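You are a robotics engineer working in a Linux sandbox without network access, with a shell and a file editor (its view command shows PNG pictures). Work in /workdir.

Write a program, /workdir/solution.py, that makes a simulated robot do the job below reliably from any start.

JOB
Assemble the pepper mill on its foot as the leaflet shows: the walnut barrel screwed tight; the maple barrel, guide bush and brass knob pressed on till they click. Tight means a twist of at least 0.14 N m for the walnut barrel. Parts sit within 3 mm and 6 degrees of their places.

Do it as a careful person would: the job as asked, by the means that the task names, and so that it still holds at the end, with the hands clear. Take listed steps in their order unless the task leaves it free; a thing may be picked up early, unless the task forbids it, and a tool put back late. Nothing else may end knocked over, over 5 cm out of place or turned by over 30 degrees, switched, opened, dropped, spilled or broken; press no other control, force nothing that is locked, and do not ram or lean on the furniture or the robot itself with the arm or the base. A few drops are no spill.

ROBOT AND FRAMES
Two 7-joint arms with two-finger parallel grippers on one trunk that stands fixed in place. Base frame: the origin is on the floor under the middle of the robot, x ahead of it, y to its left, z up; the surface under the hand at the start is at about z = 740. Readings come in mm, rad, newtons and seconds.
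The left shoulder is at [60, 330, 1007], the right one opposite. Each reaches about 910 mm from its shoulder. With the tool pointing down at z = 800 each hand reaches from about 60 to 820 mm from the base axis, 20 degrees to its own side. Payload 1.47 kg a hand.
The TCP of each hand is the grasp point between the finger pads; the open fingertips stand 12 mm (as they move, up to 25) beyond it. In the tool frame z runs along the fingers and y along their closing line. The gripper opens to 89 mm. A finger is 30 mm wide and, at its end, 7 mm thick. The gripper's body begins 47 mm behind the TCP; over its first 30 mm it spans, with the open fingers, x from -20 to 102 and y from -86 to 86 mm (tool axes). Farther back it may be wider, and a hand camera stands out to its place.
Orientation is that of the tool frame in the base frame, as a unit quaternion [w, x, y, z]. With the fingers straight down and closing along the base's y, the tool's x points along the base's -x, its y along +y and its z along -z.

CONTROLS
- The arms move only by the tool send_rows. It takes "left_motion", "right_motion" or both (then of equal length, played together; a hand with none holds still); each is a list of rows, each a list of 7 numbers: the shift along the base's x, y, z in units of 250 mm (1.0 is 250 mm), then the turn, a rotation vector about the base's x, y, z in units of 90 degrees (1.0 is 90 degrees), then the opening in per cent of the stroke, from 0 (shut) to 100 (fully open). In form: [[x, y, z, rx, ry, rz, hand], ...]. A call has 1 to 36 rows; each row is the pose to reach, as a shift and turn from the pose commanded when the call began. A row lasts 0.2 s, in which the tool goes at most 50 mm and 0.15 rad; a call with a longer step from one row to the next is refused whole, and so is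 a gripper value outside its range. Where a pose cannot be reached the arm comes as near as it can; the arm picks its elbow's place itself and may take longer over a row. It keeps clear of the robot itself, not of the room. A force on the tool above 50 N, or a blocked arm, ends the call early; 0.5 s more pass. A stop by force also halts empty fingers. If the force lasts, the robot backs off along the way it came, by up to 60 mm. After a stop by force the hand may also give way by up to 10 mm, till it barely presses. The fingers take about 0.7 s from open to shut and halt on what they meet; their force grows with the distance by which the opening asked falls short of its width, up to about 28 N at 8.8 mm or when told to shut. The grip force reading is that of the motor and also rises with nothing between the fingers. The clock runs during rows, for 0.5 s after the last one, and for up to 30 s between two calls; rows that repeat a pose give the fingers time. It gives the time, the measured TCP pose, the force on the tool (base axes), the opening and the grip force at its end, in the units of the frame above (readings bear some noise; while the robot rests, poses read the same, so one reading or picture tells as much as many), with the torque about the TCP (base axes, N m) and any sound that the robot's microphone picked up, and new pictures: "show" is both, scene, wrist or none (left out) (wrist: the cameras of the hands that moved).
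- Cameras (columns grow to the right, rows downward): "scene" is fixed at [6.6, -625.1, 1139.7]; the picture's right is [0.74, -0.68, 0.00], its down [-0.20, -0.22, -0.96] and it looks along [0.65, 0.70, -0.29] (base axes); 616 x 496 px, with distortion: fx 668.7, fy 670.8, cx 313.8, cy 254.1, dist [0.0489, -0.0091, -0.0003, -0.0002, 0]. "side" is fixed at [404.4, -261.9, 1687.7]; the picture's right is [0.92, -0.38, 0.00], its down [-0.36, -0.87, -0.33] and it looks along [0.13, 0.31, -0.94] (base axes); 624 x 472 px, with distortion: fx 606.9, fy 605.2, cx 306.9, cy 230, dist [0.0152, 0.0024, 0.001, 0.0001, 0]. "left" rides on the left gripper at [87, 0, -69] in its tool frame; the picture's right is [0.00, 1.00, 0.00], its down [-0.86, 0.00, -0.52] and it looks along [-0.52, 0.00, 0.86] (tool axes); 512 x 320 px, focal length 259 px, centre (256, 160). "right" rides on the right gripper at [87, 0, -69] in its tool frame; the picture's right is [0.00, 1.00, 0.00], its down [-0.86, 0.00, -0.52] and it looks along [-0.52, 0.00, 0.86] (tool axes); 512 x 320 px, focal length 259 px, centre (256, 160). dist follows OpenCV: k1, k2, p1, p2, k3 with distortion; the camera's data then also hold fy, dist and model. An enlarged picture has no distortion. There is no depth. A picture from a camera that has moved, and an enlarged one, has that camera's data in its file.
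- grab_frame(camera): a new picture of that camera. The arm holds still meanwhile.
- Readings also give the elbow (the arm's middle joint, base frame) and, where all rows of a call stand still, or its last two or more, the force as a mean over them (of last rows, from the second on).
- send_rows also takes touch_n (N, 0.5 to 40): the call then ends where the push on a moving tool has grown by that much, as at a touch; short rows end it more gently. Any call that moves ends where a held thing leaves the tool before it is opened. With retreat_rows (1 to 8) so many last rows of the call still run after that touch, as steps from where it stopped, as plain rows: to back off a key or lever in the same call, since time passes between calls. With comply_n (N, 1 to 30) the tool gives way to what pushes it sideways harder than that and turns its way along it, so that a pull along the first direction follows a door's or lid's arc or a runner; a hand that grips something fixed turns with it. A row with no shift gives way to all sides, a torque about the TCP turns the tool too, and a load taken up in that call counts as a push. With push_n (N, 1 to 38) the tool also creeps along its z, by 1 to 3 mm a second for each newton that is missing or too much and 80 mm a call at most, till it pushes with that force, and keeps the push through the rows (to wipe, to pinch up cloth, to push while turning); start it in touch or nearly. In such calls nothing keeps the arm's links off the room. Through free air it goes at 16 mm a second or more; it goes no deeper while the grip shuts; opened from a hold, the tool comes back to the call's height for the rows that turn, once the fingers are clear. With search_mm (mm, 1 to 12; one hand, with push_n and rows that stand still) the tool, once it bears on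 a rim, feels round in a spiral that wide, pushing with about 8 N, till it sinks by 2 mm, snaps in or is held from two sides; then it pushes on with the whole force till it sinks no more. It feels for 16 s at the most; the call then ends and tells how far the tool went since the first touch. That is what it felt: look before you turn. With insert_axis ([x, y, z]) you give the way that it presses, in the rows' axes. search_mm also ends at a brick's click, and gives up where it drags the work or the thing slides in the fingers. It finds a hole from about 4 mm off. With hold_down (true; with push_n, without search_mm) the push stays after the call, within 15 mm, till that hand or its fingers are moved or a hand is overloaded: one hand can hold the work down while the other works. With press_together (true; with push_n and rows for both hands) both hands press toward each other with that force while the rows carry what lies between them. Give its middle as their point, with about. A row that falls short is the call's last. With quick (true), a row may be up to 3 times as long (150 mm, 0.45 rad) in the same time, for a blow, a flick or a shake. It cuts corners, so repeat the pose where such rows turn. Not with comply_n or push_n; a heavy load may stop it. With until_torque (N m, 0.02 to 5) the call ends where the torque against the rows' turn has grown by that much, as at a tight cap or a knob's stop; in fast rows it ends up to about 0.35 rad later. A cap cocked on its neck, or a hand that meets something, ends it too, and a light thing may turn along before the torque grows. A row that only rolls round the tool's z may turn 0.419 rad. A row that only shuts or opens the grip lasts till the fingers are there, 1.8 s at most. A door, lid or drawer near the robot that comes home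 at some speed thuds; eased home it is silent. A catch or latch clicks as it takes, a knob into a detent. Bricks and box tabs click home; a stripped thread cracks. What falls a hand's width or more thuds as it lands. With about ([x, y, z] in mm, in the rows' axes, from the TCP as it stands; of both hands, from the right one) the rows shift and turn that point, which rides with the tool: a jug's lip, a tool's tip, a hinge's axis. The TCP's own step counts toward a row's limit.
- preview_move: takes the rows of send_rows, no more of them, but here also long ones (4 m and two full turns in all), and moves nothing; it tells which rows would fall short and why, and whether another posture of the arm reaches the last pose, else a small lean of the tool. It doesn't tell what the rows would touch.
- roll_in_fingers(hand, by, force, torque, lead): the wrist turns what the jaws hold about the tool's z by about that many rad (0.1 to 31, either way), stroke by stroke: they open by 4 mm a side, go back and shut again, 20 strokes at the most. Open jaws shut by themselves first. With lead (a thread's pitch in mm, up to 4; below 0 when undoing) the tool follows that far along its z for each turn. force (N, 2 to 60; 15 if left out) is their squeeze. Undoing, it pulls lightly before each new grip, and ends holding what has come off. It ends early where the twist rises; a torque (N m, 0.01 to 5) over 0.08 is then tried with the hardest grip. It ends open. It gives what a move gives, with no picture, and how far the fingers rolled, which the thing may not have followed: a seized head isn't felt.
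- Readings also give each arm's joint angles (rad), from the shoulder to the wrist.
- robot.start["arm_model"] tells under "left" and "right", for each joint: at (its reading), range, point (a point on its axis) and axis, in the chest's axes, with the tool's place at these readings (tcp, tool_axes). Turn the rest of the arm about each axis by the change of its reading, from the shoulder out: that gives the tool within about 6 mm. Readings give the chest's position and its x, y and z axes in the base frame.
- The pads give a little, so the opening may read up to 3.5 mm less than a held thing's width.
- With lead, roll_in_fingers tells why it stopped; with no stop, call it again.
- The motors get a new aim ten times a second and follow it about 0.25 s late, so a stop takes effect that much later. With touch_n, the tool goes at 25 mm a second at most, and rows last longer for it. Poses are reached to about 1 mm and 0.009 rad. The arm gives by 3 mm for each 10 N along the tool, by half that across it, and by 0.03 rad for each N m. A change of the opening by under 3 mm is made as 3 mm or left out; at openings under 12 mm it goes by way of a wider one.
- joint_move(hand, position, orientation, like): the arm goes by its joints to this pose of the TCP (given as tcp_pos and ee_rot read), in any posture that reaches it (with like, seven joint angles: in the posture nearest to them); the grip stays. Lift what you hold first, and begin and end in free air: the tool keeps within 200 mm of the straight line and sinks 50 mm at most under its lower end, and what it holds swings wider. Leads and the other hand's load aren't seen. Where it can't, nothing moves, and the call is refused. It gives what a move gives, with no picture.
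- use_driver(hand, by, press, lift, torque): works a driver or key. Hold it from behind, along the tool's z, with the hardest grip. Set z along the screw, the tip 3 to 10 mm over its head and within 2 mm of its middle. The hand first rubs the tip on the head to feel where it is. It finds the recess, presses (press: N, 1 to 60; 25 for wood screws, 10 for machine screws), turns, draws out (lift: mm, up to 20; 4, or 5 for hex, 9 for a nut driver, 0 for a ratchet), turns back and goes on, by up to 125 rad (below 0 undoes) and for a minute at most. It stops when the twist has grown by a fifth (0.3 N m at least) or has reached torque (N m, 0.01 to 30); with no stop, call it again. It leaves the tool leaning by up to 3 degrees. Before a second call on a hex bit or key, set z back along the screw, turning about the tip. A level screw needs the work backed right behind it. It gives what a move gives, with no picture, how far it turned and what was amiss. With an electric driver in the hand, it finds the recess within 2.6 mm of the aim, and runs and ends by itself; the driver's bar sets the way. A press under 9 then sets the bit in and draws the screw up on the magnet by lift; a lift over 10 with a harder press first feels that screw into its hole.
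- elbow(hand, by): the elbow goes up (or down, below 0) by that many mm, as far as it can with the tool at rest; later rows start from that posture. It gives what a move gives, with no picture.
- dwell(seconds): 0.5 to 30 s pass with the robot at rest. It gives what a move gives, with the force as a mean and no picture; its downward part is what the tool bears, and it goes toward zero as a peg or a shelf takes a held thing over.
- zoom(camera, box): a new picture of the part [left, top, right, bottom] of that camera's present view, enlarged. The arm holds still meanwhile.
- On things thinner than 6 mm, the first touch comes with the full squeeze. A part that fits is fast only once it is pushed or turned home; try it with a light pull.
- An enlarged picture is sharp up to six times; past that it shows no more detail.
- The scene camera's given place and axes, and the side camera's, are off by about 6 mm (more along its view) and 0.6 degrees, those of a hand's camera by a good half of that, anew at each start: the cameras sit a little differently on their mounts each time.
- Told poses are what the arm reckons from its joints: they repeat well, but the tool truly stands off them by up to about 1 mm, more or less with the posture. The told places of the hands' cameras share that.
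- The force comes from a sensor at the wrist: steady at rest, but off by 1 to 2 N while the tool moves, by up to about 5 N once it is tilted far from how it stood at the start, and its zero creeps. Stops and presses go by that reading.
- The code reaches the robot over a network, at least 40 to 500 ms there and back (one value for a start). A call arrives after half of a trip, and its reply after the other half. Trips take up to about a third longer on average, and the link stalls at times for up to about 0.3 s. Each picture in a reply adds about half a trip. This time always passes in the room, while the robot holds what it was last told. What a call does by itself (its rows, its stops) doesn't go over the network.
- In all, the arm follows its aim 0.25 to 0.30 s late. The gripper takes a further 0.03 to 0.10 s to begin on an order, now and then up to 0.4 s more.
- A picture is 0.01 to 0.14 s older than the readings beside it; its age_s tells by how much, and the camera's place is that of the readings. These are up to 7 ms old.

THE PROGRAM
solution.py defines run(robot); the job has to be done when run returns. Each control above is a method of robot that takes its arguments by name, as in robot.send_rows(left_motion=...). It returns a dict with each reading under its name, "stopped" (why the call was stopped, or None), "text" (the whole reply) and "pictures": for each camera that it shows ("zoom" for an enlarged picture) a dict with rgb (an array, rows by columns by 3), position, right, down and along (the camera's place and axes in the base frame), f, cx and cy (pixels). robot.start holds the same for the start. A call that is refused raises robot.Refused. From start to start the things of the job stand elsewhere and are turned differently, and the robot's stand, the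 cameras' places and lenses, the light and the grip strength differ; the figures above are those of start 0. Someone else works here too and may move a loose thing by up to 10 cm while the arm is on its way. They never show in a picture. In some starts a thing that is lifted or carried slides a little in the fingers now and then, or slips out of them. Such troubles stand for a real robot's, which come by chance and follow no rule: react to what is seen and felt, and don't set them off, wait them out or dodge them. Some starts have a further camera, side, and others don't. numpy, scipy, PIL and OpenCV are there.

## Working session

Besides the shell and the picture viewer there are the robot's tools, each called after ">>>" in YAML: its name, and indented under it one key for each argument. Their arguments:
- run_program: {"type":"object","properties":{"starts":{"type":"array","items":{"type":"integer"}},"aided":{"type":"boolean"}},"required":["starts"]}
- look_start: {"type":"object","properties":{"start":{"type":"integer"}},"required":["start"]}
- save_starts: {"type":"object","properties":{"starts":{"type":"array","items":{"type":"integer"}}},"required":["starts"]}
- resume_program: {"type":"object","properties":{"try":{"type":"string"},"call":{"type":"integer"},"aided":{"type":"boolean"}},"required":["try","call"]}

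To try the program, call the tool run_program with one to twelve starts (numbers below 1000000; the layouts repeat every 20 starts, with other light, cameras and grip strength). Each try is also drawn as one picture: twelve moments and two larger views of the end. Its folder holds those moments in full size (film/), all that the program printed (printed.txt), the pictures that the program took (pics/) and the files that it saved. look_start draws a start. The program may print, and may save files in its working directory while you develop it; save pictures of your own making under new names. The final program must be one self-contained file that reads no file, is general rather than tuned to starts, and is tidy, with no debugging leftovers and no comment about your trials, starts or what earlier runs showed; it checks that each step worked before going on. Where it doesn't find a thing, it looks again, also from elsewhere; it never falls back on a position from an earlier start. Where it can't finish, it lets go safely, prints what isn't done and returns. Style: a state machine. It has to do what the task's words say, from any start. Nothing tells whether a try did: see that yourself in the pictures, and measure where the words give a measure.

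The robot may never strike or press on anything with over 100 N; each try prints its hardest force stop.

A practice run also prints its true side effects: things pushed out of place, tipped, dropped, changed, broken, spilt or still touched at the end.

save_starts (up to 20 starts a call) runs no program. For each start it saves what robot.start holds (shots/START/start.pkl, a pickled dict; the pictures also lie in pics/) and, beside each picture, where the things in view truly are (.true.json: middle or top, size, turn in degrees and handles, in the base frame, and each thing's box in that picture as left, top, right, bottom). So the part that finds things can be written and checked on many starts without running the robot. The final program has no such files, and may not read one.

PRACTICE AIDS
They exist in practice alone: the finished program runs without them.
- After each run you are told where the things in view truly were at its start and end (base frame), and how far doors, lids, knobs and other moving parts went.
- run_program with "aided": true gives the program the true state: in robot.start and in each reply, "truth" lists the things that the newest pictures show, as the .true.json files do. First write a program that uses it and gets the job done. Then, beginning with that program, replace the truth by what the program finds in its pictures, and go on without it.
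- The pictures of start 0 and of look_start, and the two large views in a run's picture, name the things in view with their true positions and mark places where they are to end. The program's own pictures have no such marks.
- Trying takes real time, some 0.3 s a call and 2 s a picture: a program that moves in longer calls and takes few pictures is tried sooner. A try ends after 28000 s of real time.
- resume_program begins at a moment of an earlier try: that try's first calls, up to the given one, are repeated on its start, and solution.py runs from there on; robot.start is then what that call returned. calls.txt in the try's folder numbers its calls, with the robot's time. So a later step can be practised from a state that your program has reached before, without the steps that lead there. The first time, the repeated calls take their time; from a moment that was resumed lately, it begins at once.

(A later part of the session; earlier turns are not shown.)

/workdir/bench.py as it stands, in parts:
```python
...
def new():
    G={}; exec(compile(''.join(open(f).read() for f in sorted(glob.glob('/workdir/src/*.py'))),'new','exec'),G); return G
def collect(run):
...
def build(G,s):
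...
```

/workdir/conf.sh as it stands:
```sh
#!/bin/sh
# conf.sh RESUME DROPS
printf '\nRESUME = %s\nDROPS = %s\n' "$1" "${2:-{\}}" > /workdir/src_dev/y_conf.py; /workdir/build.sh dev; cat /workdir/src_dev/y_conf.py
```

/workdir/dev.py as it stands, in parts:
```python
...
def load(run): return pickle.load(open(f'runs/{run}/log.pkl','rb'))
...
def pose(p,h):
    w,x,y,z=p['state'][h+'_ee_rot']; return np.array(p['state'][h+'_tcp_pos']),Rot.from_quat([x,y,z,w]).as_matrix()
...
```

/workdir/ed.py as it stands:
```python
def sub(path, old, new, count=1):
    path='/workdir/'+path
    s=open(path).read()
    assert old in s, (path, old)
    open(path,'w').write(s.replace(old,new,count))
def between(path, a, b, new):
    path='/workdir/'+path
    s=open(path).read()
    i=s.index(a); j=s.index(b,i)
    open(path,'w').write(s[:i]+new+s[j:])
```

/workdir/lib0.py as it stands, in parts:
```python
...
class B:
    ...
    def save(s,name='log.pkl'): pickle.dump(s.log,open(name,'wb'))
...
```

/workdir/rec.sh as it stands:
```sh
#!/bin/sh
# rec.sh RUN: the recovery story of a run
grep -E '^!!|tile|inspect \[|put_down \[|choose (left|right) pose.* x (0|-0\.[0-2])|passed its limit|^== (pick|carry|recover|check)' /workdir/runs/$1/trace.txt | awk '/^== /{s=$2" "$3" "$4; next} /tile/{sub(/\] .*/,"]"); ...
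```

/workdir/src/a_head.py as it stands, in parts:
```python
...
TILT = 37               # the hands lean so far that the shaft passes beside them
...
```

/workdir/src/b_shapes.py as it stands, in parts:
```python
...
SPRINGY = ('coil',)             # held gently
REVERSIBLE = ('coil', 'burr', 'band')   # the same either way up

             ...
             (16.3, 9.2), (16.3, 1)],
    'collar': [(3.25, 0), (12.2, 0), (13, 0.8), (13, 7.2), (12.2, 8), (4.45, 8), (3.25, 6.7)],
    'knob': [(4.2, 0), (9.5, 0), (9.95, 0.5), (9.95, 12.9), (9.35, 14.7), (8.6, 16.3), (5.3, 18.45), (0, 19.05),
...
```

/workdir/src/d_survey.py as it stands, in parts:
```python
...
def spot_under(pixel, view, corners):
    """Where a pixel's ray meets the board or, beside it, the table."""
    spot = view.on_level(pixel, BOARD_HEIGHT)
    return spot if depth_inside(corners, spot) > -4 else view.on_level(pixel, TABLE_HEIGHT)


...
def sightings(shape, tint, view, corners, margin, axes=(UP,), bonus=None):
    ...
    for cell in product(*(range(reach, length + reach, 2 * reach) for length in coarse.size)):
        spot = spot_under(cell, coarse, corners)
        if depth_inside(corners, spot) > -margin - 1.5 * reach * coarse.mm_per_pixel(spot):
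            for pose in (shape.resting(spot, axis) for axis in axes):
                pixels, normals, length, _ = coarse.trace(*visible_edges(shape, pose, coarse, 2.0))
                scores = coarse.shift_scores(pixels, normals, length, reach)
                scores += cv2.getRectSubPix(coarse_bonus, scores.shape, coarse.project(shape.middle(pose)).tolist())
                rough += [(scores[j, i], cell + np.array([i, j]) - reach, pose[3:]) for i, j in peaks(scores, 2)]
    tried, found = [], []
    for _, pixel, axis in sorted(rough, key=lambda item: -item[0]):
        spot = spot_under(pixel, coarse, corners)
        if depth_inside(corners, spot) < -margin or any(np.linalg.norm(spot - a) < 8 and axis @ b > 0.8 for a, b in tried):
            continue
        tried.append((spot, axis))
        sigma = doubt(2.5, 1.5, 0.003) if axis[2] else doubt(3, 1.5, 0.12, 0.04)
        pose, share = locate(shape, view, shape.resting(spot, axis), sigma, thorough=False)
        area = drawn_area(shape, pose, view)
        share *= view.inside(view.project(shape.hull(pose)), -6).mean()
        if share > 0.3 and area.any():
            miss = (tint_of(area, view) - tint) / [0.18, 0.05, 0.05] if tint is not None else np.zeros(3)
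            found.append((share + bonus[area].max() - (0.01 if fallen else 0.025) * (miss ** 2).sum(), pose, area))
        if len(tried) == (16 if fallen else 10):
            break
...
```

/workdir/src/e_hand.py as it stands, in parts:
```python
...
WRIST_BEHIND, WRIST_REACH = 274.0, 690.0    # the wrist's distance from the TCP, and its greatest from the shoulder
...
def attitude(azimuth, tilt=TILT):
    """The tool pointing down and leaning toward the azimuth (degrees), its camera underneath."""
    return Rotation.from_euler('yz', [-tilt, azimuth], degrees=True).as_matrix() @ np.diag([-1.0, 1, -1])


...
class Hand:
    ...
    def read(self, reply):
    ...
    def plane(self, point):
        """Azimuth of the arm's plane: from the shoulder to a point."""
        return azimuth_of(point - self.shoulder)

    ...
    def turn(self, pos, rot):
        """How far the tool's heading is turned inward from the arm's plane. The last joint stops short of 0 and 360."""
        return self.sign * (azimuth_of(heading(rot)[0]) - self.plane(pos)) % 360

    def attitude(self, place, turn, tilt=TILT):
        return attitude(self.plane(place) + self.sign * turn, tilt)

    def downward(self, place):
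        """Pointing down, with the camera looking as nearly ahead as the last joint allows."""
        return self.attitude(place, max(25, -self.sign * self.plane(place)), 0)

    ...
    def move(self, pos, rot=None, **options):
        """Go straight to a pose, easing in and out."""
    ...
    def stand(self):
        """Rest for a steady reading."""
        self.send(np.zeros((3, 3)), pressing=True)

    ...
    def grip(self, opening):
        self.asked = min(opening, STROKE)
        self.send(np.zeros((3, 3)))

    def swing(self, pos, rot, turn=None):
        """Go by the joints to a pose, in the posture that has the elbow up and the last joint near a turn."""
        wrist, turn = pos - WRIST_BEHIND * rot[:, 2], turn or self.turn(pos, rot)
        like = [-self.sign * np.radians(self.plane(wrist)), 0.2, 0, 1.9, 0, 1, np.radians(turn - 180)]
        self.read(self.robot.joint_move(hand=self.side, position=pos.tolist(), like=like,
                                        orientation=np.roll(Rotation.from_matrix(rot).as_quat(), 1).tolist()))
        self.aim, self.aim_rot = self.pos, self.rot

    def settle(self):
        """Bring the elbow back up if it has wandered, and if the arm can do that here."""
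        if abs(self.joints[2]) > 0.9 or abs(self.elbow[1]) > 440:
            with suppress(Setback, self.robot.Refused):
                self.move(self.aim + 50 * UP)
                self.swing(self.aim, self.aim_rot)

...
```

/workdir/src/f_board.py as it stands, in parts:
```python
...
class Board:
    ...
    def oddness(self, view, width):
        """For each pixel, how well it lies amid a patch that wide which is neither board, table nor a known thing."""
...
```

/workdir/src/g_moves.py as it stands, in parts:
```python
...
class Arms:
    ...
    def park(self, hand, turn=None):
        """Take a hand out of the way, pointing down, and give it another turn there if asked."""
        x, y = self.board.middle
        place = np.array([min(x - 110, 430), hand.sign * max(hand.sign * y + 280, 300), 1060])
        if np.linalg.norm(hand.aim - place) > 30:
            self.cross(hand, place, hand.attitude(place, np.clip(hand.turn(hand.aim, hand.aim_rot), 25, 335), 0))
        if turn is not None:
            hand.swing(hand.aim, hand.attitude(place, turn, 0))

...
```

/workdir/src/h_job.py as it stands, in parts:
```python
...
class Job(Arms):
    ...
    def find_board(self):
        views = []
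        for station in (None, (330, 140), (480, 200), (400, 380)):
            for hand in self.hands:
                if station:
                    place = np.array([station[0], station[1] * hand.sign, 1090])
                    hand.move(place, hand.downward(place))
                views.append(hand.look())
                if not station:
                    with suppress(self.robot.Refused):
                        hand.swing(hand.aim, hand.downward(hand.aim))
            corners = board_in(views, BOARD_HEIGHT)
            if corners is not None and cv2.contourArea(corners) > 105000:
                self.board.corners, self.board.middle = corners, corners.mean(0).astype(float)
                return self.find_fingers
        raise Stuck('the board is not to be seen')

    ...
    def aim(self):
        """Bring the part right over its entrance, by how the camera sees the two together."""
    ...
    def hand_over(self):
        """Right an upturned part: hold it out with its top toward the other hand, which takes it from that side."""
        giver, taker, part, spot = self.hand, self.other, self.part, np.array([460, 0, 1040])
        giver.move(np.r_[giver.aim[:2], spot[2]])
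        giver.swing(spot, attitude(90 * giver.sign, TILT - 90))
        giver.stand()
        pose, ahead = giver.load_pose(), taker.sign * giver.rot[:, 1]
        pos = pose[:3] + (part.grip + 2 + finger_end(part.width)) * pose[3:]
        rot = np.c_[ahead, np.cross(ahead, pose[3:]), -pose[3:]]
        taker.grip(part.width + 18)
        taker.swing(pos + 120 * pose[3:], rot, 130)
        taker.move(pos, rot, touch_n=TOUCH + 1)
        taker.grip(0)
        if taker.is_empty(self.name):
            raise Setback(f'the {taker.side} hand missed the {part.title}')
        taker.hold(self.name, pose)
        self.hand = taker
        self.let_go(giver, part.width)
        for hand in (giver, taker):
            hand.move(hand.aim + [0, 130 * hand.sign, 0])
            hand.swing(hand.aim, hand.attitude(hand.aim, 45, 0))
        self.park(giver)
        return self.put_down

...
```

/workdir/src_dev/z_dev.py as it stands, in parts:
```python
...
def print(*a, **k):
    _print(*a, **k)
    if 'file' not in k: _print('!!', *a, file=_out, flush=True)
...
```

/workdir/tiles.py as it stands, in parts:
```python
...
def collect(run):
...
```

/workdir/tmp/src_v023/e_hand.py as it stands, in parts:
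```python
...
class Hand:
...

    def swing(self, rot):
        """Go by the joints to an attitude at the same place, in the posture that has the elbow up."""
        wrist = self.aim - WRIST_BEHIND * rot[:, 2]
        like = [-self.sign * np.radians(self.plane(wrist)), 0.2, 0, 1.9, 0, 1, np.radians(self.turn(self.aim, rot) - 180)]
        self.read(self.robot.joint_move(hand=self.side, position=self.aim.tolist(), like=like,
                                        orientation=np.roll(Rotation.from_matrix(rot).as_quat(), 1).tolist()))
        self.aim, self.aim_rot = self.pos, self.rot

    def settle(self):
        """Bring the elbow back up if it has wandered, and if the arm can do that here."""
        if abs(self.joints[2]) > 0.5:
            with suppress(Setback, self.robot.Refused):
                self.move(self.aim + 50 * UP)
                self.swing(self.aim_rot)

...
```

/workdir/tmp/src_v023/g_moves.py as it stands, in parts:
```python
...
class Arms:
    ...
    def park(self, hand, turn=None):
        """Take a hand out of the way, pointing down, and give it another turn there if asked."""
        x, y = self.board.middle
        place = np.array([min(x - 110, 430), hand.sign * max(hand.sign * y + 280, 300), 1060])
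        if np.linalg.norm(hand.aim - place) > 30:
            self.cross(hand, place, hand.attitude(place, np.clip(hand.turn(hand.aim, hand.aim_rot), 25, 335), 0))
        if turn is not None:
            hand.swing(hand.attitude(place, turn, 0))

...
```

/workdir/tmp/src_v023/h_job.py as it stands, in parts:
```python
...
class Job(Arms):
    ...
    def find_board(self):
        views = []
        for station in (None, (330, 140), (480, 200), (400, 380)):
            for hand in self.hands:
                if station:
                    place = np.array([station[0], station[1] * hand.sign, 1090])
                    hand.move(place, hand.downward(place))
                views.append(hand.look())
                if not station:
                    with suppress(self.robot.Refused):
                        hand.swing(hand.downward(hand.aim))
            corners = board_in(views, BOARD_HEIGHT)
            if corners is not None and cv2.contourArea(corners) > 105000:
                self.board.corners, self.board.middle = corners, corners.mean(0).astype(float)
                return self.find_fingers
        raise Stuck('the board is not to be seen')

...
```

```bash
cd /workdir && ./rec.sh 036_start21; awk '/^== hand_over/,/^== survey/' runs/036_start21/trace.txt | tr -s ' ' | cut -c1-220; grep -E 'evidence|see collar.*TRUE|see knob.*TRUE' runs/036_start21/trace.txt | tr -s ' ' | cut -c1-170 | head -50
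```

```text
carry head #0 > !! Setback: induced drop
 #26 tile 1.07 [488.37 -81.81 758. -0. -0. 1. ]
 #30 inspect [483.41 -82.22 788. -0. -0. -1. ]
pick head #30 > !! Setback: it found no way there; nothing moved
 #57 put_down [433. 191. 754. 0. 0. 1.] turn 170 x 0.00
 #69 tile 1.27 [433.71 190.69 755.41 0. -0. 1. ]
 #73 inspect [433.69 190.71 754. 0. 0. 1. ]
carry collar #113 > !! Setback: induced drop
 #129 tile 1.06 [483.75 -77.77 754.64 -0. 0. 1. ]
 #133 inspect [483. -77.56 754. 0. 0. 1. ]
carry knob #173 > !! Setback: induced drop
 #191 tile 1.25 [500.31 119.92 761.67 -0.57 -0.82 0.01]
 #195 inspect [497.02 119.56 763.94 -0.59 -0.81 0.01]
 #195 choose left pose [497.02 119.56 763.94 -0.59 -0.81 0.01] pick turn 259 x 0.87 mill turn 315
 #211 put_down [463. 101. 754. 0. 0. 1.] turn 274 x -0.48
 #224 tile 1.31 [464.46 101.49 752.28 -0. 0. 1. ]
 #230 inspect [462.39 101.45 754. 0. 0. 1. ]
check knob #272 > !! calls 274 robot time 1347.4
== hand_over head #39 t=841
 #41 swing right [ 1.02 -0.14 -0.58 2.2 1.04 0.89 -1.76]
 #42 press [ 460.92 0.22 1039.63] aim [0.1 0.1 0.3] F [-0.3 1.2 -0.5] T [-0.13 -0.03 -0.03]
 #43 grip left asked 73 opening 72.8 pos [ 412.69 300.81 1060.28]
 #44 swing left [-0.43 0.06 0.27 2.35 1.44 1.66 -0.84]
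 #46 grip left asked 0 opening 55.3 pos [ 460.09 21.41 1036.38]
 #47 grip right asked 68 opening 68.3 pos [ 460.82 0.02 1039.53]
 #50 swing right [ 0.42 -0.18 -0.06 1.91 -0.01 1.41 -2.35]
Traceback (most recent call last):
 File "solution.py", line 1097, in run
 state = state() if self.tries <= MOST_TRIES else self.give_up()
 ~~~~~^^
 File "solution.py", line 1654, in g
 r = f(self, *a, **k)
 File "solution.py", line 1526, in hand_over
 hand.swing(hand.aim, hand.attitude(hand.aim, 45, 0))
 ~~~~~~~~~~^^^^^^^^^^^^^^^^^^^^^^^^^^^^^^^^^^^^^^^^^^
 File "solution.py", line 1654, in g
 r = f(self, *a, **k)
 File "solution.py", line 733, in swing
 self.read(self.robot.joint_move(hand=self.side, position=pos.tolist(), like=like,
 ~~~~~~~~~~~~~~~~~~~~~^^^^^^^^^^^^^^^^^^^^^^^^^^^^^^^^^^^^^^^^^^^^^^^^^^
 File "solution.py", line 1596, in call
 try: rep = getattr(s.r, m)(**kw)
 ~~~~~~~~~~~~~~~^^^^^^
Refused: it found no way there; nothing moved

!! Setback: it found no way there; nothing moved
== recover head #52 t=869
== put_down head #52 t=869
 #54 sink left touched False pos [432.69 190.91 794.38] load [433.38 190.39 766.24] F [ 0.4 -0.3 0.4] op 55.3
 #55 send_rows ["stopped in row 10 (left hand): the force on the tool changed by as much as was asked; the commanded pose now lies on the row's line, as far along as t"]
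 #55 sink left touched True pos [432.69 191.61 783.68] load [433.38 191.09 755.54] F [0.1 0. 0.7] op 55.3
 #56 grip left asked 68 opening 67.7 pos [432.69 191.61 783.68]
 #57 put_down [433. 191. 754. 0. 0. 1.] turn 170 x 0.00
== survey head #57 t=886
 evidence [0. 0. 1.] 22 [485.95 -81.87 760.26] 0.72
 evidence [0. 0. 1.] 0 [484.13 -81.75 761.92] 0.70
 evidence [-0. -0. -1.] 114 [482.15 -81.83 791.22] 0.74
 evidence [-0. -0. -1.] 90 [482.85 -83.03 791.58] 0.70
 evidence [0. 0. 1.] 81 [433.87 190.83 755.54] 0.92
 evidence [0. 0. 1.] 74 [433.91 190.24 755.1 ] 0.89
 evidence [-0. -0. -1.] -76 [433.2 190.67 784.05] 0.41
 evidence [-0. -0. -1.] -97 [432.03 191.95 786.29] 0.34
 #107 see collar [516.06 -99.11 754.86] lean [-0.2 0.1] d [-1.08 -0.05 0.86] share 0.88 TRUE [515.0, -100.0] z[754.0, 762.0] t0
 #109 see collar [515.57 -99.28 754.86] lean [-0.2 0.1] d [-1.16 0.06 0.7 ] share 0.85 TRUE [515.0, -100.0] z[754.0, 762.0] t0
 #111 see collar [515.31 -99.13 754.96] lean [-0.2 0. ] d [-0.97 0.3 0.49] share 0.84 TRUE [515.0, -100.0] z[754.0, 762.0] t0
 evidence [0. 0. 1.] 97 [483.55 -77.54 754.46] 0.83
 evidence [0. 0. 1.] 99 [483.07 -77.46 754.69] 0.79
 evidence [-0. -0. -1.] 76 [483.36 -77.54 762.62] 0.78
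 evidence [-0. -0. -1.] 71 [482.96 -77.53 762.82] 0.73
 #133 see collar [483.56 -77.56 754.46] lean [-0.5 0. ] d [-0.19 0.22 0.46] share 0.83 TRUE [482.0, -79.0] z[754.0, 762.0] t180
 #133 see collar [483. -77.54 754.83] lean [-0.4 0. ] d [-0.75 0.24 0.83] share 0.77 TRUE [482.0, -79.0] z[754.0, 762.0] t180
 #140 see collar [483.44 -77.71 754.88] lean [-0.2 0. ] d [ 0.44 -0.15 0.88] share 0.86 TRUE [482.0, -79.0] z[754.0, 762.0] t180
 #142 see collar [482.99 -77.83 755.11] lean [-0.3 0.1] d [-1.15 0.06 0.94] share 0.88 TRUE [482.0, -79.0] z[754.0, 762.0] t180
 #144 see collar [482.83 -77.75 754.99] lean [-0.2 0. ] d [-0.78 0.18 0.27] share 0.87 TRUE [482.0, -79.0] z[754.0, 762.0] t180
 #152 see collar [561.5 5.74 934.32] lean [0. 0.1] d [ 0.39 -0.4 -0.09] share 0.85 TRUE [560.0, 5.0] z[933.0, 941.0] t180
 #158 see collar [561.71 5.64 906.02] lean [-0. 0.] d [ 0.1 -0.16 -0.07] share 0.88 TRUE [561.0, 5.0] z[905.0, 913.0] t180
 #167 see knob [516.28 190.17 754.26] lean [ 0. -0.] d [-0.38 -0.31 0.26] share 0.90 TRUE [515.0, 190.0] z[754.0, 773.0] t0
 #169 see knob [516.04 190.12 755.21] lean [-0.1 -0.1] d [-0.49 -0.18 1.21] share 0.82 TRUE [515.0, 190.0] z[754.0, 773.0] t0
 #171 see knob [516.65 190.66 755.02] lean [-0. 0.1] d [ 0.8 0.67 -0.11] share 0.82 TRUE [515.0, 190.0] z[754.0, 773.0] t0
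 evidence [0. 0. 1.] -10 [494.92 115. 753.19] 0.41
 evidence [0. 0. 1.] -12 [494.72 108.91 754.69] 0.41
 evidence [-0. -0. -1.] -60 [489.73 114.84 773.49] 0.29
 evidence [-0. -0. -1.] -73 [487.21 117.41 771.57] 0.33
 evidence [-0.57 -0.82 0.01] 47 [498.49 119.67 763.82] 0.85
 evidence [-0.57 -0.82 0.01] 75 [497.46 119.15 765.07] 0.81
 evidence [ 0.57 0.82 -0.01] -19 [488.59 106.86 764.56] 0.42
 evidence [ 0.57 0.82 -0.01] 2 [488.66 107.86 766.01] 0.52
 #195 see knob [498.5 119.67 763.81] lean [-0.59 -0.81 0.01] d [-1.81 -0.25 -0.13] share 0.85 TRUE [491.0, 112.0] z[751.0, 777.0] t90
 #195 see knob [497.42 119.18 765.14] lean [-0.59 -0.81 0. ] d [-2.89 -0.74 1.2 ] share 0.81 TRUE [491.0, 112.0] z[751.0, 777.0] t90
 #199 see knob [498.01 120.73 762.84] lean [-0.58 -0.82 -0.01] d [ 0.99 1.16 -1.11] share 0.87 TRUE [491.0, 112.0] z[751.0, 777.0] t90
 #201 see knob [497.71 120.02 764.31] lean [-0.59 -0.81 0. ] d [-0.09 -0.42 0.37] share 0.93 TRUE [491.0, 112.0] z[751.0, 777.0] t90
 #203 see knob [497.15 119.65 764.24] lean [-0.59 -0.81 0.04] d [-0.73 -0.68 0.42] share 0.91 TRUE [491.0, 112.0] z[751.0, 777.0] t90
 evidence [0. 0. 1.] 42 [463.85 101.66 753.36] 0.91
 evidence [0. 0. 1.] 58 [462.84 101.04 754.77] 0.97
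 evidence [-0. -0. -1.] -7 [461.98 101.53 770.38] 0.50
 evidence [-0. -0. -1.] -21 [461.63 102.1 772.12] 0.44
 #230 see knob [464. 101.67 752.88] lean [ 1.8 -0.3] d [-0.46 0.18 -1.12] share 0.91 TRUE [462.0, 101.0] z[754.0, 773.0] t0
 #230 see knob [462.9 100.99 754.53] lean [ 0.9 -0.8] d [-1.56 -0.5 0.53] share 0.97 TRUE [462.0, 101.0] z[754.0, 773.0] t0
 #237 see knob [464.04 102.15 753.26] lean [0.2 0. ] d [ 1.65 0.7 -0.74] share 0.88 TRUE [462.0, 101.0] z[754.0, 773.0] t0
 #239 see knob [463.51 101.9 754.94] lean [-0. -0.] d [ 0.22 -0.05 0.96] share 0.87 TRUE [462.0, 101.0] z[754.0, 773.0] t0
 #241 see knob [463.8 101.9 754.84] lean [-0. -0.] d [ 1.24 0.24 -0.38] share 0.78 TRUE [462.0, 101.0] z[754.0, 773.0] t0
 #249 see knob [562.97 5.11 935.83] lean [-2.5 0.2] d [ 0.77 -0.69 0.37] share 0.86 TRUE [561.0, 5.0] z[934.0, 954.0] t0
 #254 see knob [561.62 5.12 916.15] lean [2.4 0.6] d [-0.3 0.84 1.46] share 0.80 TRUE [561.0, 5.0] z[915.0, 934.0] t0
 #273 see knob [561.91 4.84 914.17] lean [1.2 2.6] d [ 0.1 0.42 -0.37] share 0.82 TRUE [561.0, 5.0] z[914.0, 933.0] t0
```

```bash
cd /workdir && cat picn.py | head -30; python3 - <<'E'
import pickle,glob,os
from PIL import Image
import numpy as np
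d='/workdir/runs/036_start21'
s,log=pickle.load(open(d+'/replies.pkl','rb'))
idx=[i+1 for i,(m,k,r) in enumerate(log) if m=='zoom']
files=sorted(glob.glob(d+'/pics/*_zoom.png'),key=lambda f:int(os.path.basename(f).split('_')[0]))
files=files[-len(idx):]
ims=[np.array(Image.open(files[idx.index(n)]).convert('RGB'))[::-1,::-1] for n in (107,111,140,144)]
Image.fromarray(np.vstack([np.hstack(ims[:2]),np.hstack(ims[2:])])).save('tmp/s.png')
E
```

```text
"""picn.py RUN:CALL ...: sheet of the zoom pictures of these calls"""
import sys,pickle,glob,os,cv2,numpy as np
from dev import sheet
ims=[]; C={}
for a in sys.argv[1:]:
    run,calls=a.split(':')
    if run not in C:
        start,log=pickle.load(open(f'/workdir/runs/{run}/replies.pkl','rb'))
        z=[i+1 for i,l in enumerate(log) if l[0]=='zoom']; f=sorted(glob.glob(f'/workdir/runs/{run}/pics/*_zoom.png'),key=lambda f:int(os.path.basename(f).split('_')[0]))
        C[run]=dict(zip(z,f[-len(z):]))
    for i in map(int,calls.split(',')):
        i=min(k for k in C[run] if k>=i)
        im=cv2.imread(C[run][i])[::-1,::-1,::-1].copy(); cv2.putText(im,'%s #%d'%(run,i),(4,16),0,.5,(255,255,0),1,cv2.LINE_AA); ims.append(im)
sheet(ims,'/workdir/tmp/s.png',3 if len(ims)>4 else 2)
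```

View /workdir/tmp/s.png

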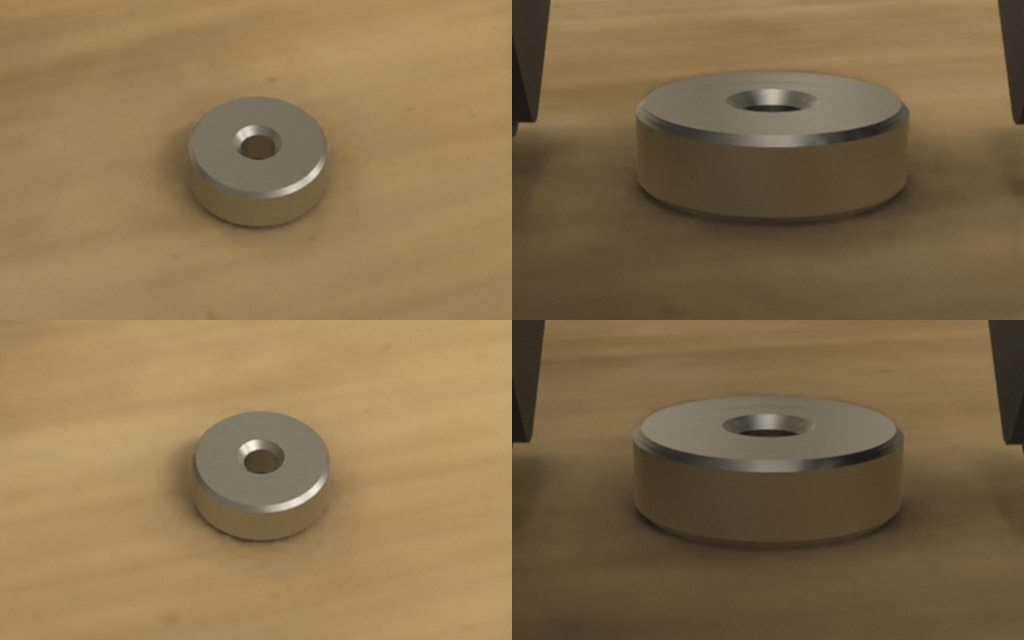

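```bash
cd /workdir && python3 - <<'E'
from ed import *
sub('src/b_shapes.py',"REVERSIBLE = ('coil', 'burr', 'band')   #","REVERSIBLE = ('coil', 'burr', 'band', 'collar')     #")
sub('src/b_shapes.py',"'collar': [(3.25, 0), (12.2, 0), (13, 0.8), (13, 7.2), (12.2, 8), (4.45, 8), (3.25, 6.7)],","'collar': [(4.45, 0), (12.2, 0), (13, 0.8), (13, 7.2), (12.2, 8), (4.45, 8), (3.25, 6.7), (3.25, 1.3)],")
sub('src/h_job.py',"""            hand.move(hand.aim + [0, 130 * hand.sign, 0])
            hand.swing(hand.aim, hand.attitude(hand.aim, 45, 0))
""","""            aside = spot + [0, 200 * hand.sign, 0]
            hand.move(aside)
            hand.move(aside, hand.attitude(aside, 110, 0))
""")
E
./conf.sh "('034_start36', 293, 0)" "{('maple','carry'):((-50,80,62),125), ('bush','carry'):((-50,80,62),125), ('head','carry'):((-50,80,62),125)}"
```

```text
1703 solution.py

RESUME = ('034_start36', 293, 0)
DROPS = {('maple','carry'):((-50,80,62),125), ('bush','carry'):((-50,80,62),125), ('head','carry'):((-50,80,62),125)}
```

>>> resume_program:
  try: "034_start36"
  call: 293
  aided: true

```text
start 36: the program ran to its end; ended at 1698 s after 469 calls; force stops 0; side effects: none; picture: runs/037_start36/film.png
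truly, at the start (base frame, mm): mill foot middle [670.0, -42.0, 766.0], turned -88.0 degrees; grinder shaft middle [717.0, 55.0, 830.0], turned -88.0 degrees; coil spring middle [542.0, 44.0, 761.0], turned -88.0 degrees; ring burr middle [540.0, 134.0, 765.0], turned -88.0 degrees; blue spring seat middle [632.0, 57.0, 758.0], turned -88.0 degrees; purple band middle [548.0, -146.0, 758.0], turned -88.0 degrees; domed mill head middle [656.0, -237.0, 771.0], turned -88.0 degrees; steel collar middle [628.0, -148.0, 758.0], turned -88.0 degrees; walnut barrel middle [718.0, -145.0, 788.0], turned -88.0 degrees; maple barrel middle [709.0, 144.0, 775.0], turned -88.0 degrees; guide bush middle [551.0, -236.0, 762.0], turned -88.0 degrees; brass knob middle [619.0, 142.0, 763.0], turned -88.0 degrees; assembly board middle [630.0, -43.0, 747.0], turned -88.0 degrees; yellow cloth middle [645.0, 410.0, 762.0], its own corners [[588.0, 470.0, 741.0], [539.0, 369.0, 744.0], [723.0, 409.0, 741.0], [688.0, 522.0, 741.0]], 24% lying open
truly, at the end (base frame, mm): mill foot middle [670.0, -43.0, 766.0], turned -89.0 degrees; grinder shaft middle [670.0, -43.0, 838.0], turned -97.0 degrees; coil spring middle [670.0, -43.0, 783.0], turned -91.0 degrees; ring burr middle [671.0, -43.0, 773.0], turned -93.0 degrees; blue spring seat middle [670.0, -43.0, 794.0], turned -95.0 degrees; purple band middle [671.0, -42.0, 825.0], turned -84.0 degrees; domed mill head middle [670.0, -43.0, 888.0], turned -166.0 degrees; steel collar middle [670.0, -43.0, 909.0], turned -81.0 degrees; walnut barrel middle [670.0, -43.0, 804.0], turned -97.0 degrees; maple barrel middle [670.0, -43.0, 850.0], turned -68.0 degrees; guide bush middle [670.0, -43.0, 872.0], turned -85.0 degrees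; brass knob middle [670.0, -43.0, 923.0], turned -112.0 degrees; yellow cloth middle [645.0, 410.0, 762.0], its own corners [[588.0, 470.0, 741.0], [539.0, 369.0, 744.0], [723.0, 409.0, 741.0], [688.0, 522.0, 741.0]], 24% lying open
Setback: the left hand cannot reach its place
Setback: the maple barrel is not where it should be
Setback: the maple barrel is not where it should be
Setback: induced drop
Setback: induced drop
Setback: it found no way there; nothing moved
calls 469 robot time 1698.2
```

```bash
cd /workdir && ./rec.sh 037_start36; awk '/^== hand_over/,/^== survey/' runs/037_start36/trace.txt | grep -v '^ *[~^]\|File "' | tr -s ' ' | cut -c1-200
```

```text
carry maple #0 > !! Setback: the left hand cannot reach its place
 #11 put_down [572.5 75.5 754. 0. 0. 1. ] turn 74 x -0.60
 #22 tile 0.08 [672.42 227.46 766.68 -0.98 -0.21 0.04]
 #24 tile
 #26 tile 0.34 [705.65 217.82 767.89 0.99 0.16 0.04]
 #29 tile 0.53 [641.6 19.12 780.26 0.31 -0.95 -0.02]
 #32 tile 0.47 [608.13 202.01 779.69 0.12 -0.99 0.04]
 #34 tile 0.59 [830.01 115.03 766.76 -0.17 0.98 0.11]
 #37 tile
 #40 tile 0.70 [495.11 197.46 780.59 0.03 -0.98 0.19]
 #43 tile 0.51 [728.02 -98.05 779.3 -0.22 0.97 0.01]
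 #46 tile 0.67 [702.1 200.91 777.76 0.03 -1. 0.09]
 #49 tile 0.51 [834.12 -85.81 766.74 -0.07 1. -0.01]
 #52 tile 0.39 [696.41 202.63 781.15 0.09 -1. -0. ]
 #55 tile 0.38 [ 579.1 -326.9 767.72 -0.03 0.99 -0.17]
 #57 tile 0.49 [ 496.39 -240.77 779.35 0.08 -0.99 0.1 ]
 #59 tile 0.53 [ 803.24 -264.91 766.05 0.06 1. -0. ]
 #61 tile 0.59 [ 811.84 -265.57 767.91 0.06 1. -0.02]
recover maple #6 > !! Setback: the maple barrel is not where it should be
 #74 tile 0.12 [620.58 215.83 766.03 0.98 0.19 -0.02]
 #76 tile
 #78 tile 0.19 [707.12 217.71 767.82 0.99 0.16 0.04]
 #81 tile 0.57 [643.83 -24.81 781.52 -0.33 0.94 -0. ]
 #84 tile 0.47 [623.34 202.53 781.81 0.12 -0.99 0.04]
 #86 tile 0.57 [823.8 157.03 767.19 0.17 -0.98 -0.1 ]
 #89 tile
 #92 tile 0.49 [483.74 199.86 781. 0.12 -0.99 0.08]
 #95 tile 0.49 [728.48 -97.83 779.1 -0.23 0.97 0.01]
 #98 tile 0.66 [701.93 201.2 777.92 0.03 -1. 0.09]
 #101 tile 0.54 [827.13 -44.22 765.35 0.07 -1. 0.01]
 #104 tile 0.40 [696.2 202.62 781.05 0.09 -1. -0. ]
 #107 tile 0.40 [ 577.36 -327.15 767.47 -0.03 0.99 -0.17]
 #110 tile 0.43 [ 497.7 -283.04 780.83 -0.07 0.99 -0.09]
 #112 tile 0.57 [ 797.27 -222.53 766.51 -0.04 -1. 0.02]
 #114 tile 0.59 [ 813.22 -265.37 765.99 0.06 1. -0.01]
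recover maple #66 > !! Setback: the maple barrel is not where it should be
 #127 tile 0.85 [574.16 75.36 755.68 -0. -0. 1. ]
 #132 inspect [573.57 75.42 754. 0. 0. 1. ]
carry bush #192 > !! Setback: induced drop
 #210 tile 0.91 [565.88 -94.07 754.33 0. 0. 1. ]
 #214 inspect [566.06 -94.23 754. 0. 0. 1. ]
carry head #271 > !! Setback: induced drop
 #299 tile 1.11 [ 597.72 -138.58 758.13 -0. -0. 1. ]
 #304 inspect [ 594.09 -138.66 788. -0. -0. -1. ]
pick head #304 > !! Setback: it found no way there; nothing moved
 #320 put_down [ 581.22 -149.1 781.4 -0.51 0.86 0. ] turn 74 x 0.80
 #331 tile 1.09 [542.72 -95.18 758.91 0. 0. 1. ]
 #335 inspect [539.82 -96.15 788. -0. -0. -1. ]
 #363 put_down [542.5 135.5 754. 0. 0. 1. ] turn 110 x -0.00
 #372 tile 1.26 [543.31 135.6 754.36 -0. 0. 1. ]
 #377 inspect [541.8 135.71 754. 0. 0. 1. ]
check knob #467 > !! calls 469 robot time 1698.2
== hand_over head #313 t=1343
Traceback (most recent call last):
Refused: it found no way there; nothing moved

!! Setback: it found no way there; nothing moved
== recover head #315 t=1347
== put_down head #315 t=1347
 #317 sink right touched False pos [ 578.75 -143.33 796.61] load [ 582.32 -149.28 793.24] F [0.6 1.2 0.5] op 54.9
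 #318 sink right touched False pos [ 577.25 -143.23 783.31] load [ 580.82 -149.18 779.93] F [0.1 1.1 3.4] op 54.9
 #319 grip right asked 68 opening 68.4 pos [ 577.45 -143.23 782.41]
 #320 put_down [ 581.22 -149.1 781.4 -0.51 0.86 0. ] turn 74 x 0.80
== survey head #320 t=1362
== hand_over head #344 t=1425
 #346 swing right [ 1.04 -0.13 -0.6 2.2 1.03 0.9 -1.76]
 #347 press [ 460.36 -0.98 1039.43] aim [0. 0. 0.3] F [0.5 1.2 0.6] T [-0.24 0.05 0.06]
 #348 grip left asked 73 opening 72.9 pos [ 430.01 299.41 1060.3 ]
 #349 swing left [-0.45 0.06 0.29 2.36 1.45 1.66 -0.85]
 #351 grip left asked 0 opening 54.9 pos [ 459.61 19.71 1036.5 ]
 #352 grip right asked 68 opening 68.4 pos [ 460.36 -1.08 1039.33]
== put_down head #358 t=1465
 #360 sink left touched False pos [542.01 135.41 793.5 ] load [542.72 135.3 765.97] F [-0.1 -0.8 1. ] op 54.9
 #361 send_rows ["stopped in row 10 (left hand): the force on the tool changed by as much as was asked; the commanded pose now lies on the row's line, as far along as t"]
 #361 sink left touched True pos [542.01 135.71 782.2 ] load [542.72 135.6 754.67] F [ 0.3 -0.5 1.4] op 54.9
 #362 grip left asked 68 opening 67.5 pos [542.01 135.71 782.2 ]
 #363 put_down [542.5 135.5 754. 0. 0. 1. ] turn 110 x -0.00
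== survey head #363 t=1481
```

```bash
cd /workdir && python3 - <<'E'
from ed import *
between('src/e_hand.py',"    def swing(self, pos, rot, turn=None):","    def settle(self):",'''    def swing(self, rot):
        """Go by the joints to an attitude at the same place, in the posture that has the elbow up."""
        wrist = self.aim - WRIST_BEHIND * rot[:, 2]
        like = [-self.sign * np.radians(self.plane(wrist)), 0.2, 0, 1.9, 0, 1, np.radians(self.turn(self.aim, rot) - 180)]
        self.read(self.robot.joint_move(hand=self.side, position=self.aim.tolist(), like=like,
                                        orientation=np.roll(Rotation.from_matrix(rot).as_quat(), 1).tolist()))
        self.aim, self.aim_rot = self.pos, self.rot

''')
sub('src/e_hand.py',"self.swing(self.aim, self.aim_rot)","self.swing(self.aim_rot)")
sub('src/h_job.py',"hand.swing(hand.aim, hand.downward(hand.aim))","hand.swing(hand.downward(hand.aim))")
sub('src/g_moves.py',"hand.swing(hand.aim, hand.attitude(place, turn, 0))","hand.swing(hand.attitude(place, turn, 0))")
sub('src/h_job.py',"""        giver.swing(spot, attitude(90 * giver.sign, TILT - 90))
        giver.stand()
""","""        giver.move(spot, giver.attitude(spot, min(giver.turn(giver.aim, giver.aim_rot), 220), 0))
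        giver.move(spot, attitude(90 * giver.sign, TILT - 90))
""")
sub('src/h_job.py',"""        taker.grip(part.width + 18)
        taker.swing(pos + 120 * pose[3:], rot, 130)
""","""        taker.asked = part.width + 18
        self.park(taker, 110)
        taker.move(pos + 170 * pose[3:], rot)
""")
E
grep -E 'survey \{' runs/037_start36/trace.txt | head -12 | cut -c1-200; python3 picn.py 037_start36:22,24,74,127
```

```text
  #14 survey {'knob': (0.95, 621, 142), 'maple': (0.84, 574, 75), 'collar': (0.81, 629, -150), 'foot': (0.73, 672, -44)}
  #19 survey {'head': (0.97, 656, -240), 'bush': (0.85, 551, -238), 'foot': (0.77, 671, -45), 'collar': (0.79, 629, -151)}
  #68 survey {'knob': (0.95, 621, 142), 'maple': (0.84, 574, 75), 'collar': (0.84, 629, -150), 'foot': (0.75, 672, -44)}
  #71 survey {'head': (0.97, 657, -240), 'bush': (0.86, 551, -238), 'foot': (0.77, 671, -45), 'collar': (0.79, 629, -151)}
  #121 survey {'knob': (0.95, 621, 142), 'maple': (0.84, 574, 75), 'collar': (0.82, 629, -149), 'foot': (0.73, 672, -44)}
  #124 survey {'head': (0.97, 656, -240), 'bush': (0.84, 551, -238), 'foot': (0.77, 671, -45), 'collar': (0.79, 629, -151)}
  #204 survey {'head': (0.98, 659, -241), 'foot': (0.81, 672, -45), 'bush': (0.86, 566, -94), 'collar': (0.81, 629, -150)}
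  #207 survey {'knob': (0.96, 621, 142), 'foot': (0.75, 672, -45), 'bush': (0.8, 567, -94), 'collar': (0.82, 629, -150)}
  #283 survey {'foot': (0.8, 673, -44), 'head': (0.83, 598, -138)}
  #286 survey {'knob': (0.96, 621, 142), 'foot': (0.77, 672, -44), 'head': (0.66, 598, -142)}
  #288 survey {'knob': (0.97, 620, 143), 'head': (0.83, 597, -140), 'foot': (0.75, 671, -43)}
  #291 survey {'knob': (0.97, 620, 139), 'head': (0.82, 596, -140), 'foot': (0.78, 671, -45)}
```

View /workdir/tmp/s.png

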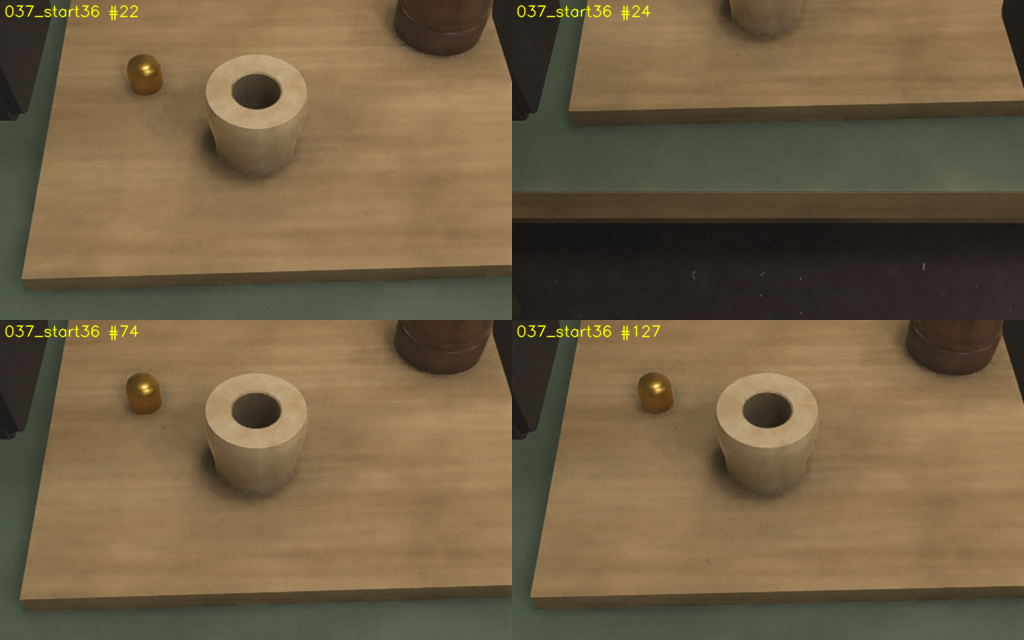

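```bash
cd /workdir && cat tiles.py t7.py; ls tmp/*.pkl tmp/tiles* 2>/dev/null | head -20; sed -n '/def shift_scores/,/^    def [a-z]/p' src/c_vision.py
```

```text
"""tiles.py RUN...: caches the search views of recorded runs (tmp/tiles/RUN.pkl)"""
import sys,os,pickle,numpy as np
from replay import Replay,Done
def collect(run):
    p=f'/workdir/tmp/tiles/{run}.pkl'
    if os.path.exists(p): return pickle.load(open(p,'rb'))
    os.makedirs('/workdir/tmp/tiles',exist_ok=True); os.chdir('/workdir/tmp')
    G={}; exec(compile(open(f'/workdir/runs/{run}/solution.py').read(),'sol','exec'),G); R=Replay(run,10**6); out=[]
    G['_print']=lambda *a,**k:None
    H=G['Hand']; lk=H.look; J=G['Job']; cur={}
    def look(s,*a):
        v=lk(s,*a); j=cur.get('job')
        if j:
            tr=[t for k,t in G['REC'].truth.items() if j.name in k and not (j.name=='coil' and 'seat' in k)]
            out.append(dict(run=run,i=R.i,state=cur['state'],name=j.name,rgb=np.rint(np.exp(v.image)-40).astype(np.uint8),cam=(v.eye,v.axes,v.focal,v.centre),
                hand=dict(side=s.side,pos=s.pos,rot=s.rot,opening=s.opening,eye=s.eye),beh=[],tag=('shape_of',(j.name,)),board={k:(dict(x) if isinstance(x,dict) else x) for k,x in j.board.__dict__.items()},true=tr[0] if tr else None,last_seen=j.last_seen))
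        return v
    H.look=look
    for m in ('search','inspect'):
        def mk(m,f):
            def g(s):
                cur.update(job=s,state=m)
                try: return f(s)
                finally: cur.clear()
            return g
        setattr(J,m,mk(m,getattr(J,m)))
    try: G['run'](R)
    except Done: pass
    pickle.dump(out,open(p,'wb')); os.chdir('/workdir'); return out
if __name__=='__main__':
    for r in sys.argv[1:]: print(r,len(collect(r)))
import sys,numpy as np,cv2,time
from tiles import collect
from bench import new,build
np.set_printoptions(precision=0,suppress=True,linewidth=200)
G=new(); W=float(sys.argv[1])
for run in sys.argv[2:]:
  out=[]; false=[]
  for s in collect(run):
    if s['state']!='search' or (run[:3]=='026' and s['i']>114): continue
    shape,v=build(G,s); c=np.array(s['true']['centre']); n=s['name']
    b=G['Board'](); b.__dict__.update(s['board'])
    f=G['sightings'](shape,G['PARTS'][n].tint,v,b.corners,170,G['ways_to_rest'](n),W*b.oddness(v,1.8*shape.radius))
    t=[x for x in f if np.linalg.norm(shape.middle(x[1])-c)<9]; o=[x for x in f if np.linalg.norm(shape.middle(x[1])-c)>=9]
    if v.inside(v.project(c),5):
        x=max(t,key=lambda x:x[0]) if t else None
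        out.append('#%d %s t%d '%(s['i'],n,s['true']['tilt'])+('%.2f z%.0f'%(x[0],x[1][5]) if x else 'MISS'))
    if o:
        x=max(o,key=lambda x:x[0]); false.append((x[0],'#%d %s %.2f %s'%(s['i'],n,x[0],shape.middle(x[1])[:2])))
  print(sys.argv[1],run,'TRUE',*out,'FALSE',*[x[1] for x in sorted(false)[::-1][:6]],sep=' | ')
tmp/ba.pkl

tmp/tiles:
023_start11.pkl
024_start1.pkl
024_start13.pkl
026_start10.pkl
028_start3.pkl
028_start4.pkl
029_start4.pkl
030_start4.pkl
    def shift_scores(self, pixels, normals, weights, reach):
        """How well the edge points match, for each whole shift of up to reach pixels."""
        if self._maps is None:
            self._maps = []
            for angle in np.arange(12) * np.pi / 12:
                c, s = np.cos(angle), np.sin(angle)
                across = np.linalg.norm(c * self.gx + s * self.gy, axis=2)
                rise = np.maximum(across - 1.5 * np.linalg.norm(c * self.gy - s * self.gx, axis=2), 0)
                self._maps.append((rise / (rise + 1.5 * self.faint)).astype(np.float32))
        total = np.zeros((2 * reach + 1, 2 * reach + 1), np.float32)
        bins = np.rint(np.arctan2(normals[:, 1], normals[:, 0]) * 12 / np.pi).astype(int) % 12
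        for (u, v), k, weight in zip(np.rint(pixels).astype(int) - reach, bins, weights):
            part = self._maps[k][max(v, 0):max(v + 2 * reach + 1, 0), max(u, 0):max(u + 2 * reach + 1, 0)]
            total[max(-v, 0):max(-v, 0) + part.shape[0], max(-u, 0):max(-u, 0) + part.shape[1]] += weight * part
        return total / max(weights.sum(), 1e-9)


def visible_edges(shape, pose, view, spacing=4.0):
    turn = lean(pose)
    points, tangents = shape.edges((view.eye - pose[:3]) @ turn, spacing * view.mm_per_pixel(pose[:3]))
    points, tangents = points @ turn.T + pose[:3], tangents @ turn.T
    free = ~view.blocked(points)
    return points[free], tangents[free]


def matched(view, points, tangents, reach):
    """Edge points in the picture with their offsets, robust weights, slopes and the share that matches."""
    pixels, normals, length, slope = view.trace(points, tangents)
    keep = view.inside(pixels)
    if keep.sum() < 6:
        return points[:0], np.zeros(0), np.zeros(0), slope[:0], 0.0
    offset, strength = view.nearest_edges(pixels[keep], normals[keep], reach)
    weight = length[keep] * strength * np.maximum(1 - (offset / (reach + 0.3)) ** 2, 0) ** 2
    share = weight.sum() / length[keep].sum()
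    return points[keep], offset, weight * 120 / max(length[keep].sum(), 30), slope[keep], share


def refine(shape, view, pose, mean, sigma, reaches):
    """Pull a pose onto the edges in a view. Gives the pose and the share of its edges that match."""
    share = 0.0
    for reach in reaches:
        points, offset, weight, slope, share = matched(view, *visible_edges(shape, pose, view), reach)
        jacobian = np.c_[slope, np.cross(np.cross(points - pose[:3], slope), pose[3:])]
        pose = pose + np.linalg.solve(np.diag(sigma ** -2.0) + jacobian.T @ (weight[:, None] * jacobian),
                                      (mean - pose) / sigma ** 2 + jacobian.T @ (weight * offset))
        pose[3:] = unit(pose[3:])
    return pose, share


def peaks(scores, count):
    rows, columns = np.nonzero(scores == cv2.dilate(scores, np.ones((5, 5), np.uint8)))
    order = np.argsort(-scores[rows, columns])[:count]
    return np.c_[columns[order], rows[order]]


def locate(shape, view, mean, sigma, thorough=True):
    """Search a view for a shape near a pose. Gives the best pose and its share of matching edges."""
    middle = shape.middle(mean)
    width = max(2 * shape.radius, 14) / view.mm_per_pixel(middle)
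    finest = int(np.clip(np.log2(1.5 * shape.rough / view.mm_per_pixel(middle)), 0, 2))
    top = int(np.clip(np.log2(width / 44), finest, 2))
    coarse = view.halved(top)
    pixels, normals, length, _ = coarse.trace(*visible_edges(shape, mean, coarse, 2.0))
    reach = int(min(3 * sigma[:3].max() / coarse.mm_per_pixel(middle), 60)) + 2
    grid = np.stack(np.meshgrid(*[np.arange(-reach, reach + 1)] * 2), -1)
    rays = unit(coarse.ray(coarse.project(middle) + grid))
    depth = (rays * (middle - view.eye) / sigma[:3] ** 2).sum(-1) / (rays ** 2 / sigma[:3] ** 2).sum(-1)
    shifts = view.eye + rays * depth[..., None] - middle
    scores = coarse.shift_scores(pixels, normals, length, reach) - 0.006 * ((shifts / sigma[:3]) ** 2).sum(-1)

    def fit(pose, first):
```

```bash
cd /workdir && python3 tiles.py 037_start36 032_start4 2>&1 | tail -2; cat > t11.py <<'E'
import sys,numpy as np,cv2,time,re,glob
from tiles import collect
from bench import build
np.set_printoptions(precision=1,suppress=True,linewidth=200)
src=''.join(open(f).read() for f in sorted(glob.glob('/workdir/src/*.py')))
src=src.replace("        tried.append((spot, axis))\n","        tried.append((spot, axis)); print('   %.2f'%_, spot, axis)\n").replace("    tried, found = [], []\n","    tried, found = [], []; print('level', coarse.size, 'best near truth', [(round(float(r[0]),2),r[2]) for r in sorted(rough,key=lambda r:-r[0]) if np.linalg.norm(spot_under(r[1],coarse,corners)[:2]-TRUE[:2])<12][:3])\n")
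G={}; exec(src,G)
for s in collect(sys.argv[1]):
    if s['i'] in map(int,sys.argv[2:]):
        shape,v=build(G,s); G['TRUE']=np.array(s['true']['centre']); n=s['name']; print(s['i'],n,G['TRUE'])
        b=G['Board'](); b.__dict__.update(s['board'])
        G['sightings'](shape,G['PARTS'][n].tint,v,b.corners,170,G['ways_to_rest'](n),.5*b.oddness(v,1.8*shape.radius))
E
python3 t11.py 037_start36 22
```

```text
Still running in the background as job /tmp/bash_jobs.1000/c3692aa9e492 (pid 9983).
```

```bash
cd /workdir && J=/tmp/bash_jobs.1000/c3692aa9e492; cat $J/stdout $J/stderr | tail -30; cat $J/rc; ls -la tmp/tiles; ps aux | grep python | grep -v grep | cut -c1-160; nproc
```

```text
037_start36 51
032_start4 93
22 maple [574.  76. 775.]
level [128  80] best near truth [(0.59, array([0., 0., 1.])), (0.52, array([-0., -0., -1.])), (0.48, array([ 0.8, -0.6,  0. ]))]
   0.95 [698.9 240.3 740. ] [-0.4  0.9  0. ]
   0.89 [623.7 220.5 740. ] [-0.4  0.9  0. ]
   0.79 [711.5 242.8 740. ] [ 0.3 -1.   0. ]
   0.78 [711.5 239.9 740. ] [-0.3  1.   0. ]
   0.76 [620.3 242.6 740. ] [ 0.3 -1.   0. ]
   0.76 [652.  223.2 740. ] [-1.  -0.3  0. ]
   0.74 [678.7 236.3 740. ] [-1.  -0.3  0. ]
   0.69 [655.7 226.5 740. ] [0.9 0.4 0. ]
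   0.68 [603.7 243.9 740. ] [ 0.6 -0.8  0. ]
   0.67 [603.7 241.5 740. ] [-0.6  0.8  0. ]
   0.67 [667.  234.1 740. ] [0.4 0.9 0. ]
   0.66 [663.2 238.7 740. ] [-0.4 -0.9  0. ]
   0.64 [623.7 220.5 740. ] [0.4 0.9 0. ]
   0.64 [620.3 222.4 740. ] [-0.4 -0.9  0. ]
   0.63 [674.8 238.3 740. ] [0.7 0.7 0. ]
   0.63 [690.7 241.5 740. ] [-0. -0. -1.]
0
total 198136
drwxr-xr-x 2 agent agent     4096 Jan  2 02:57 .
drwxr-xr-x 8 agent agent     4096 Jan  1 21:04 ..
-rw-r--r-- 1 agent agent  1478266 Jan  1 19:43 023_start11.pkl
-rw-r--r-- 1 agent agent  2956039 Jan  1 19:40 024_start1.pkl
-rw-r--r-- 1 agent agent  2955982 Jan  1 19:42 024_start13.pkl
-rw-r--r-- 1 agent agent 23636618 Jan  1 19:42 026_start10.pkl
-rw-r--r-- 1 agent agent 24621408 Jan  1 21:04 028_start3.pkl
-rw-r--r-- 1 agent agent 17728781 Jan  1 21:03 028_start4.pkl
-rw-r--r-- 1 agent agent 16249732 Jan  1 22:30 029_start4.pkl
-rw-r--r-- 1 agent agent 42339491 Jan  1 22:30 030_start4.pkl
-rw-r--r-- 1 agent agent 45787092 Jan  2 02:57 032_start4.pkl
-rw-r--r-- 1 agent agent 25108610 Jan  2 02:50 037_start36.pkl
2
```

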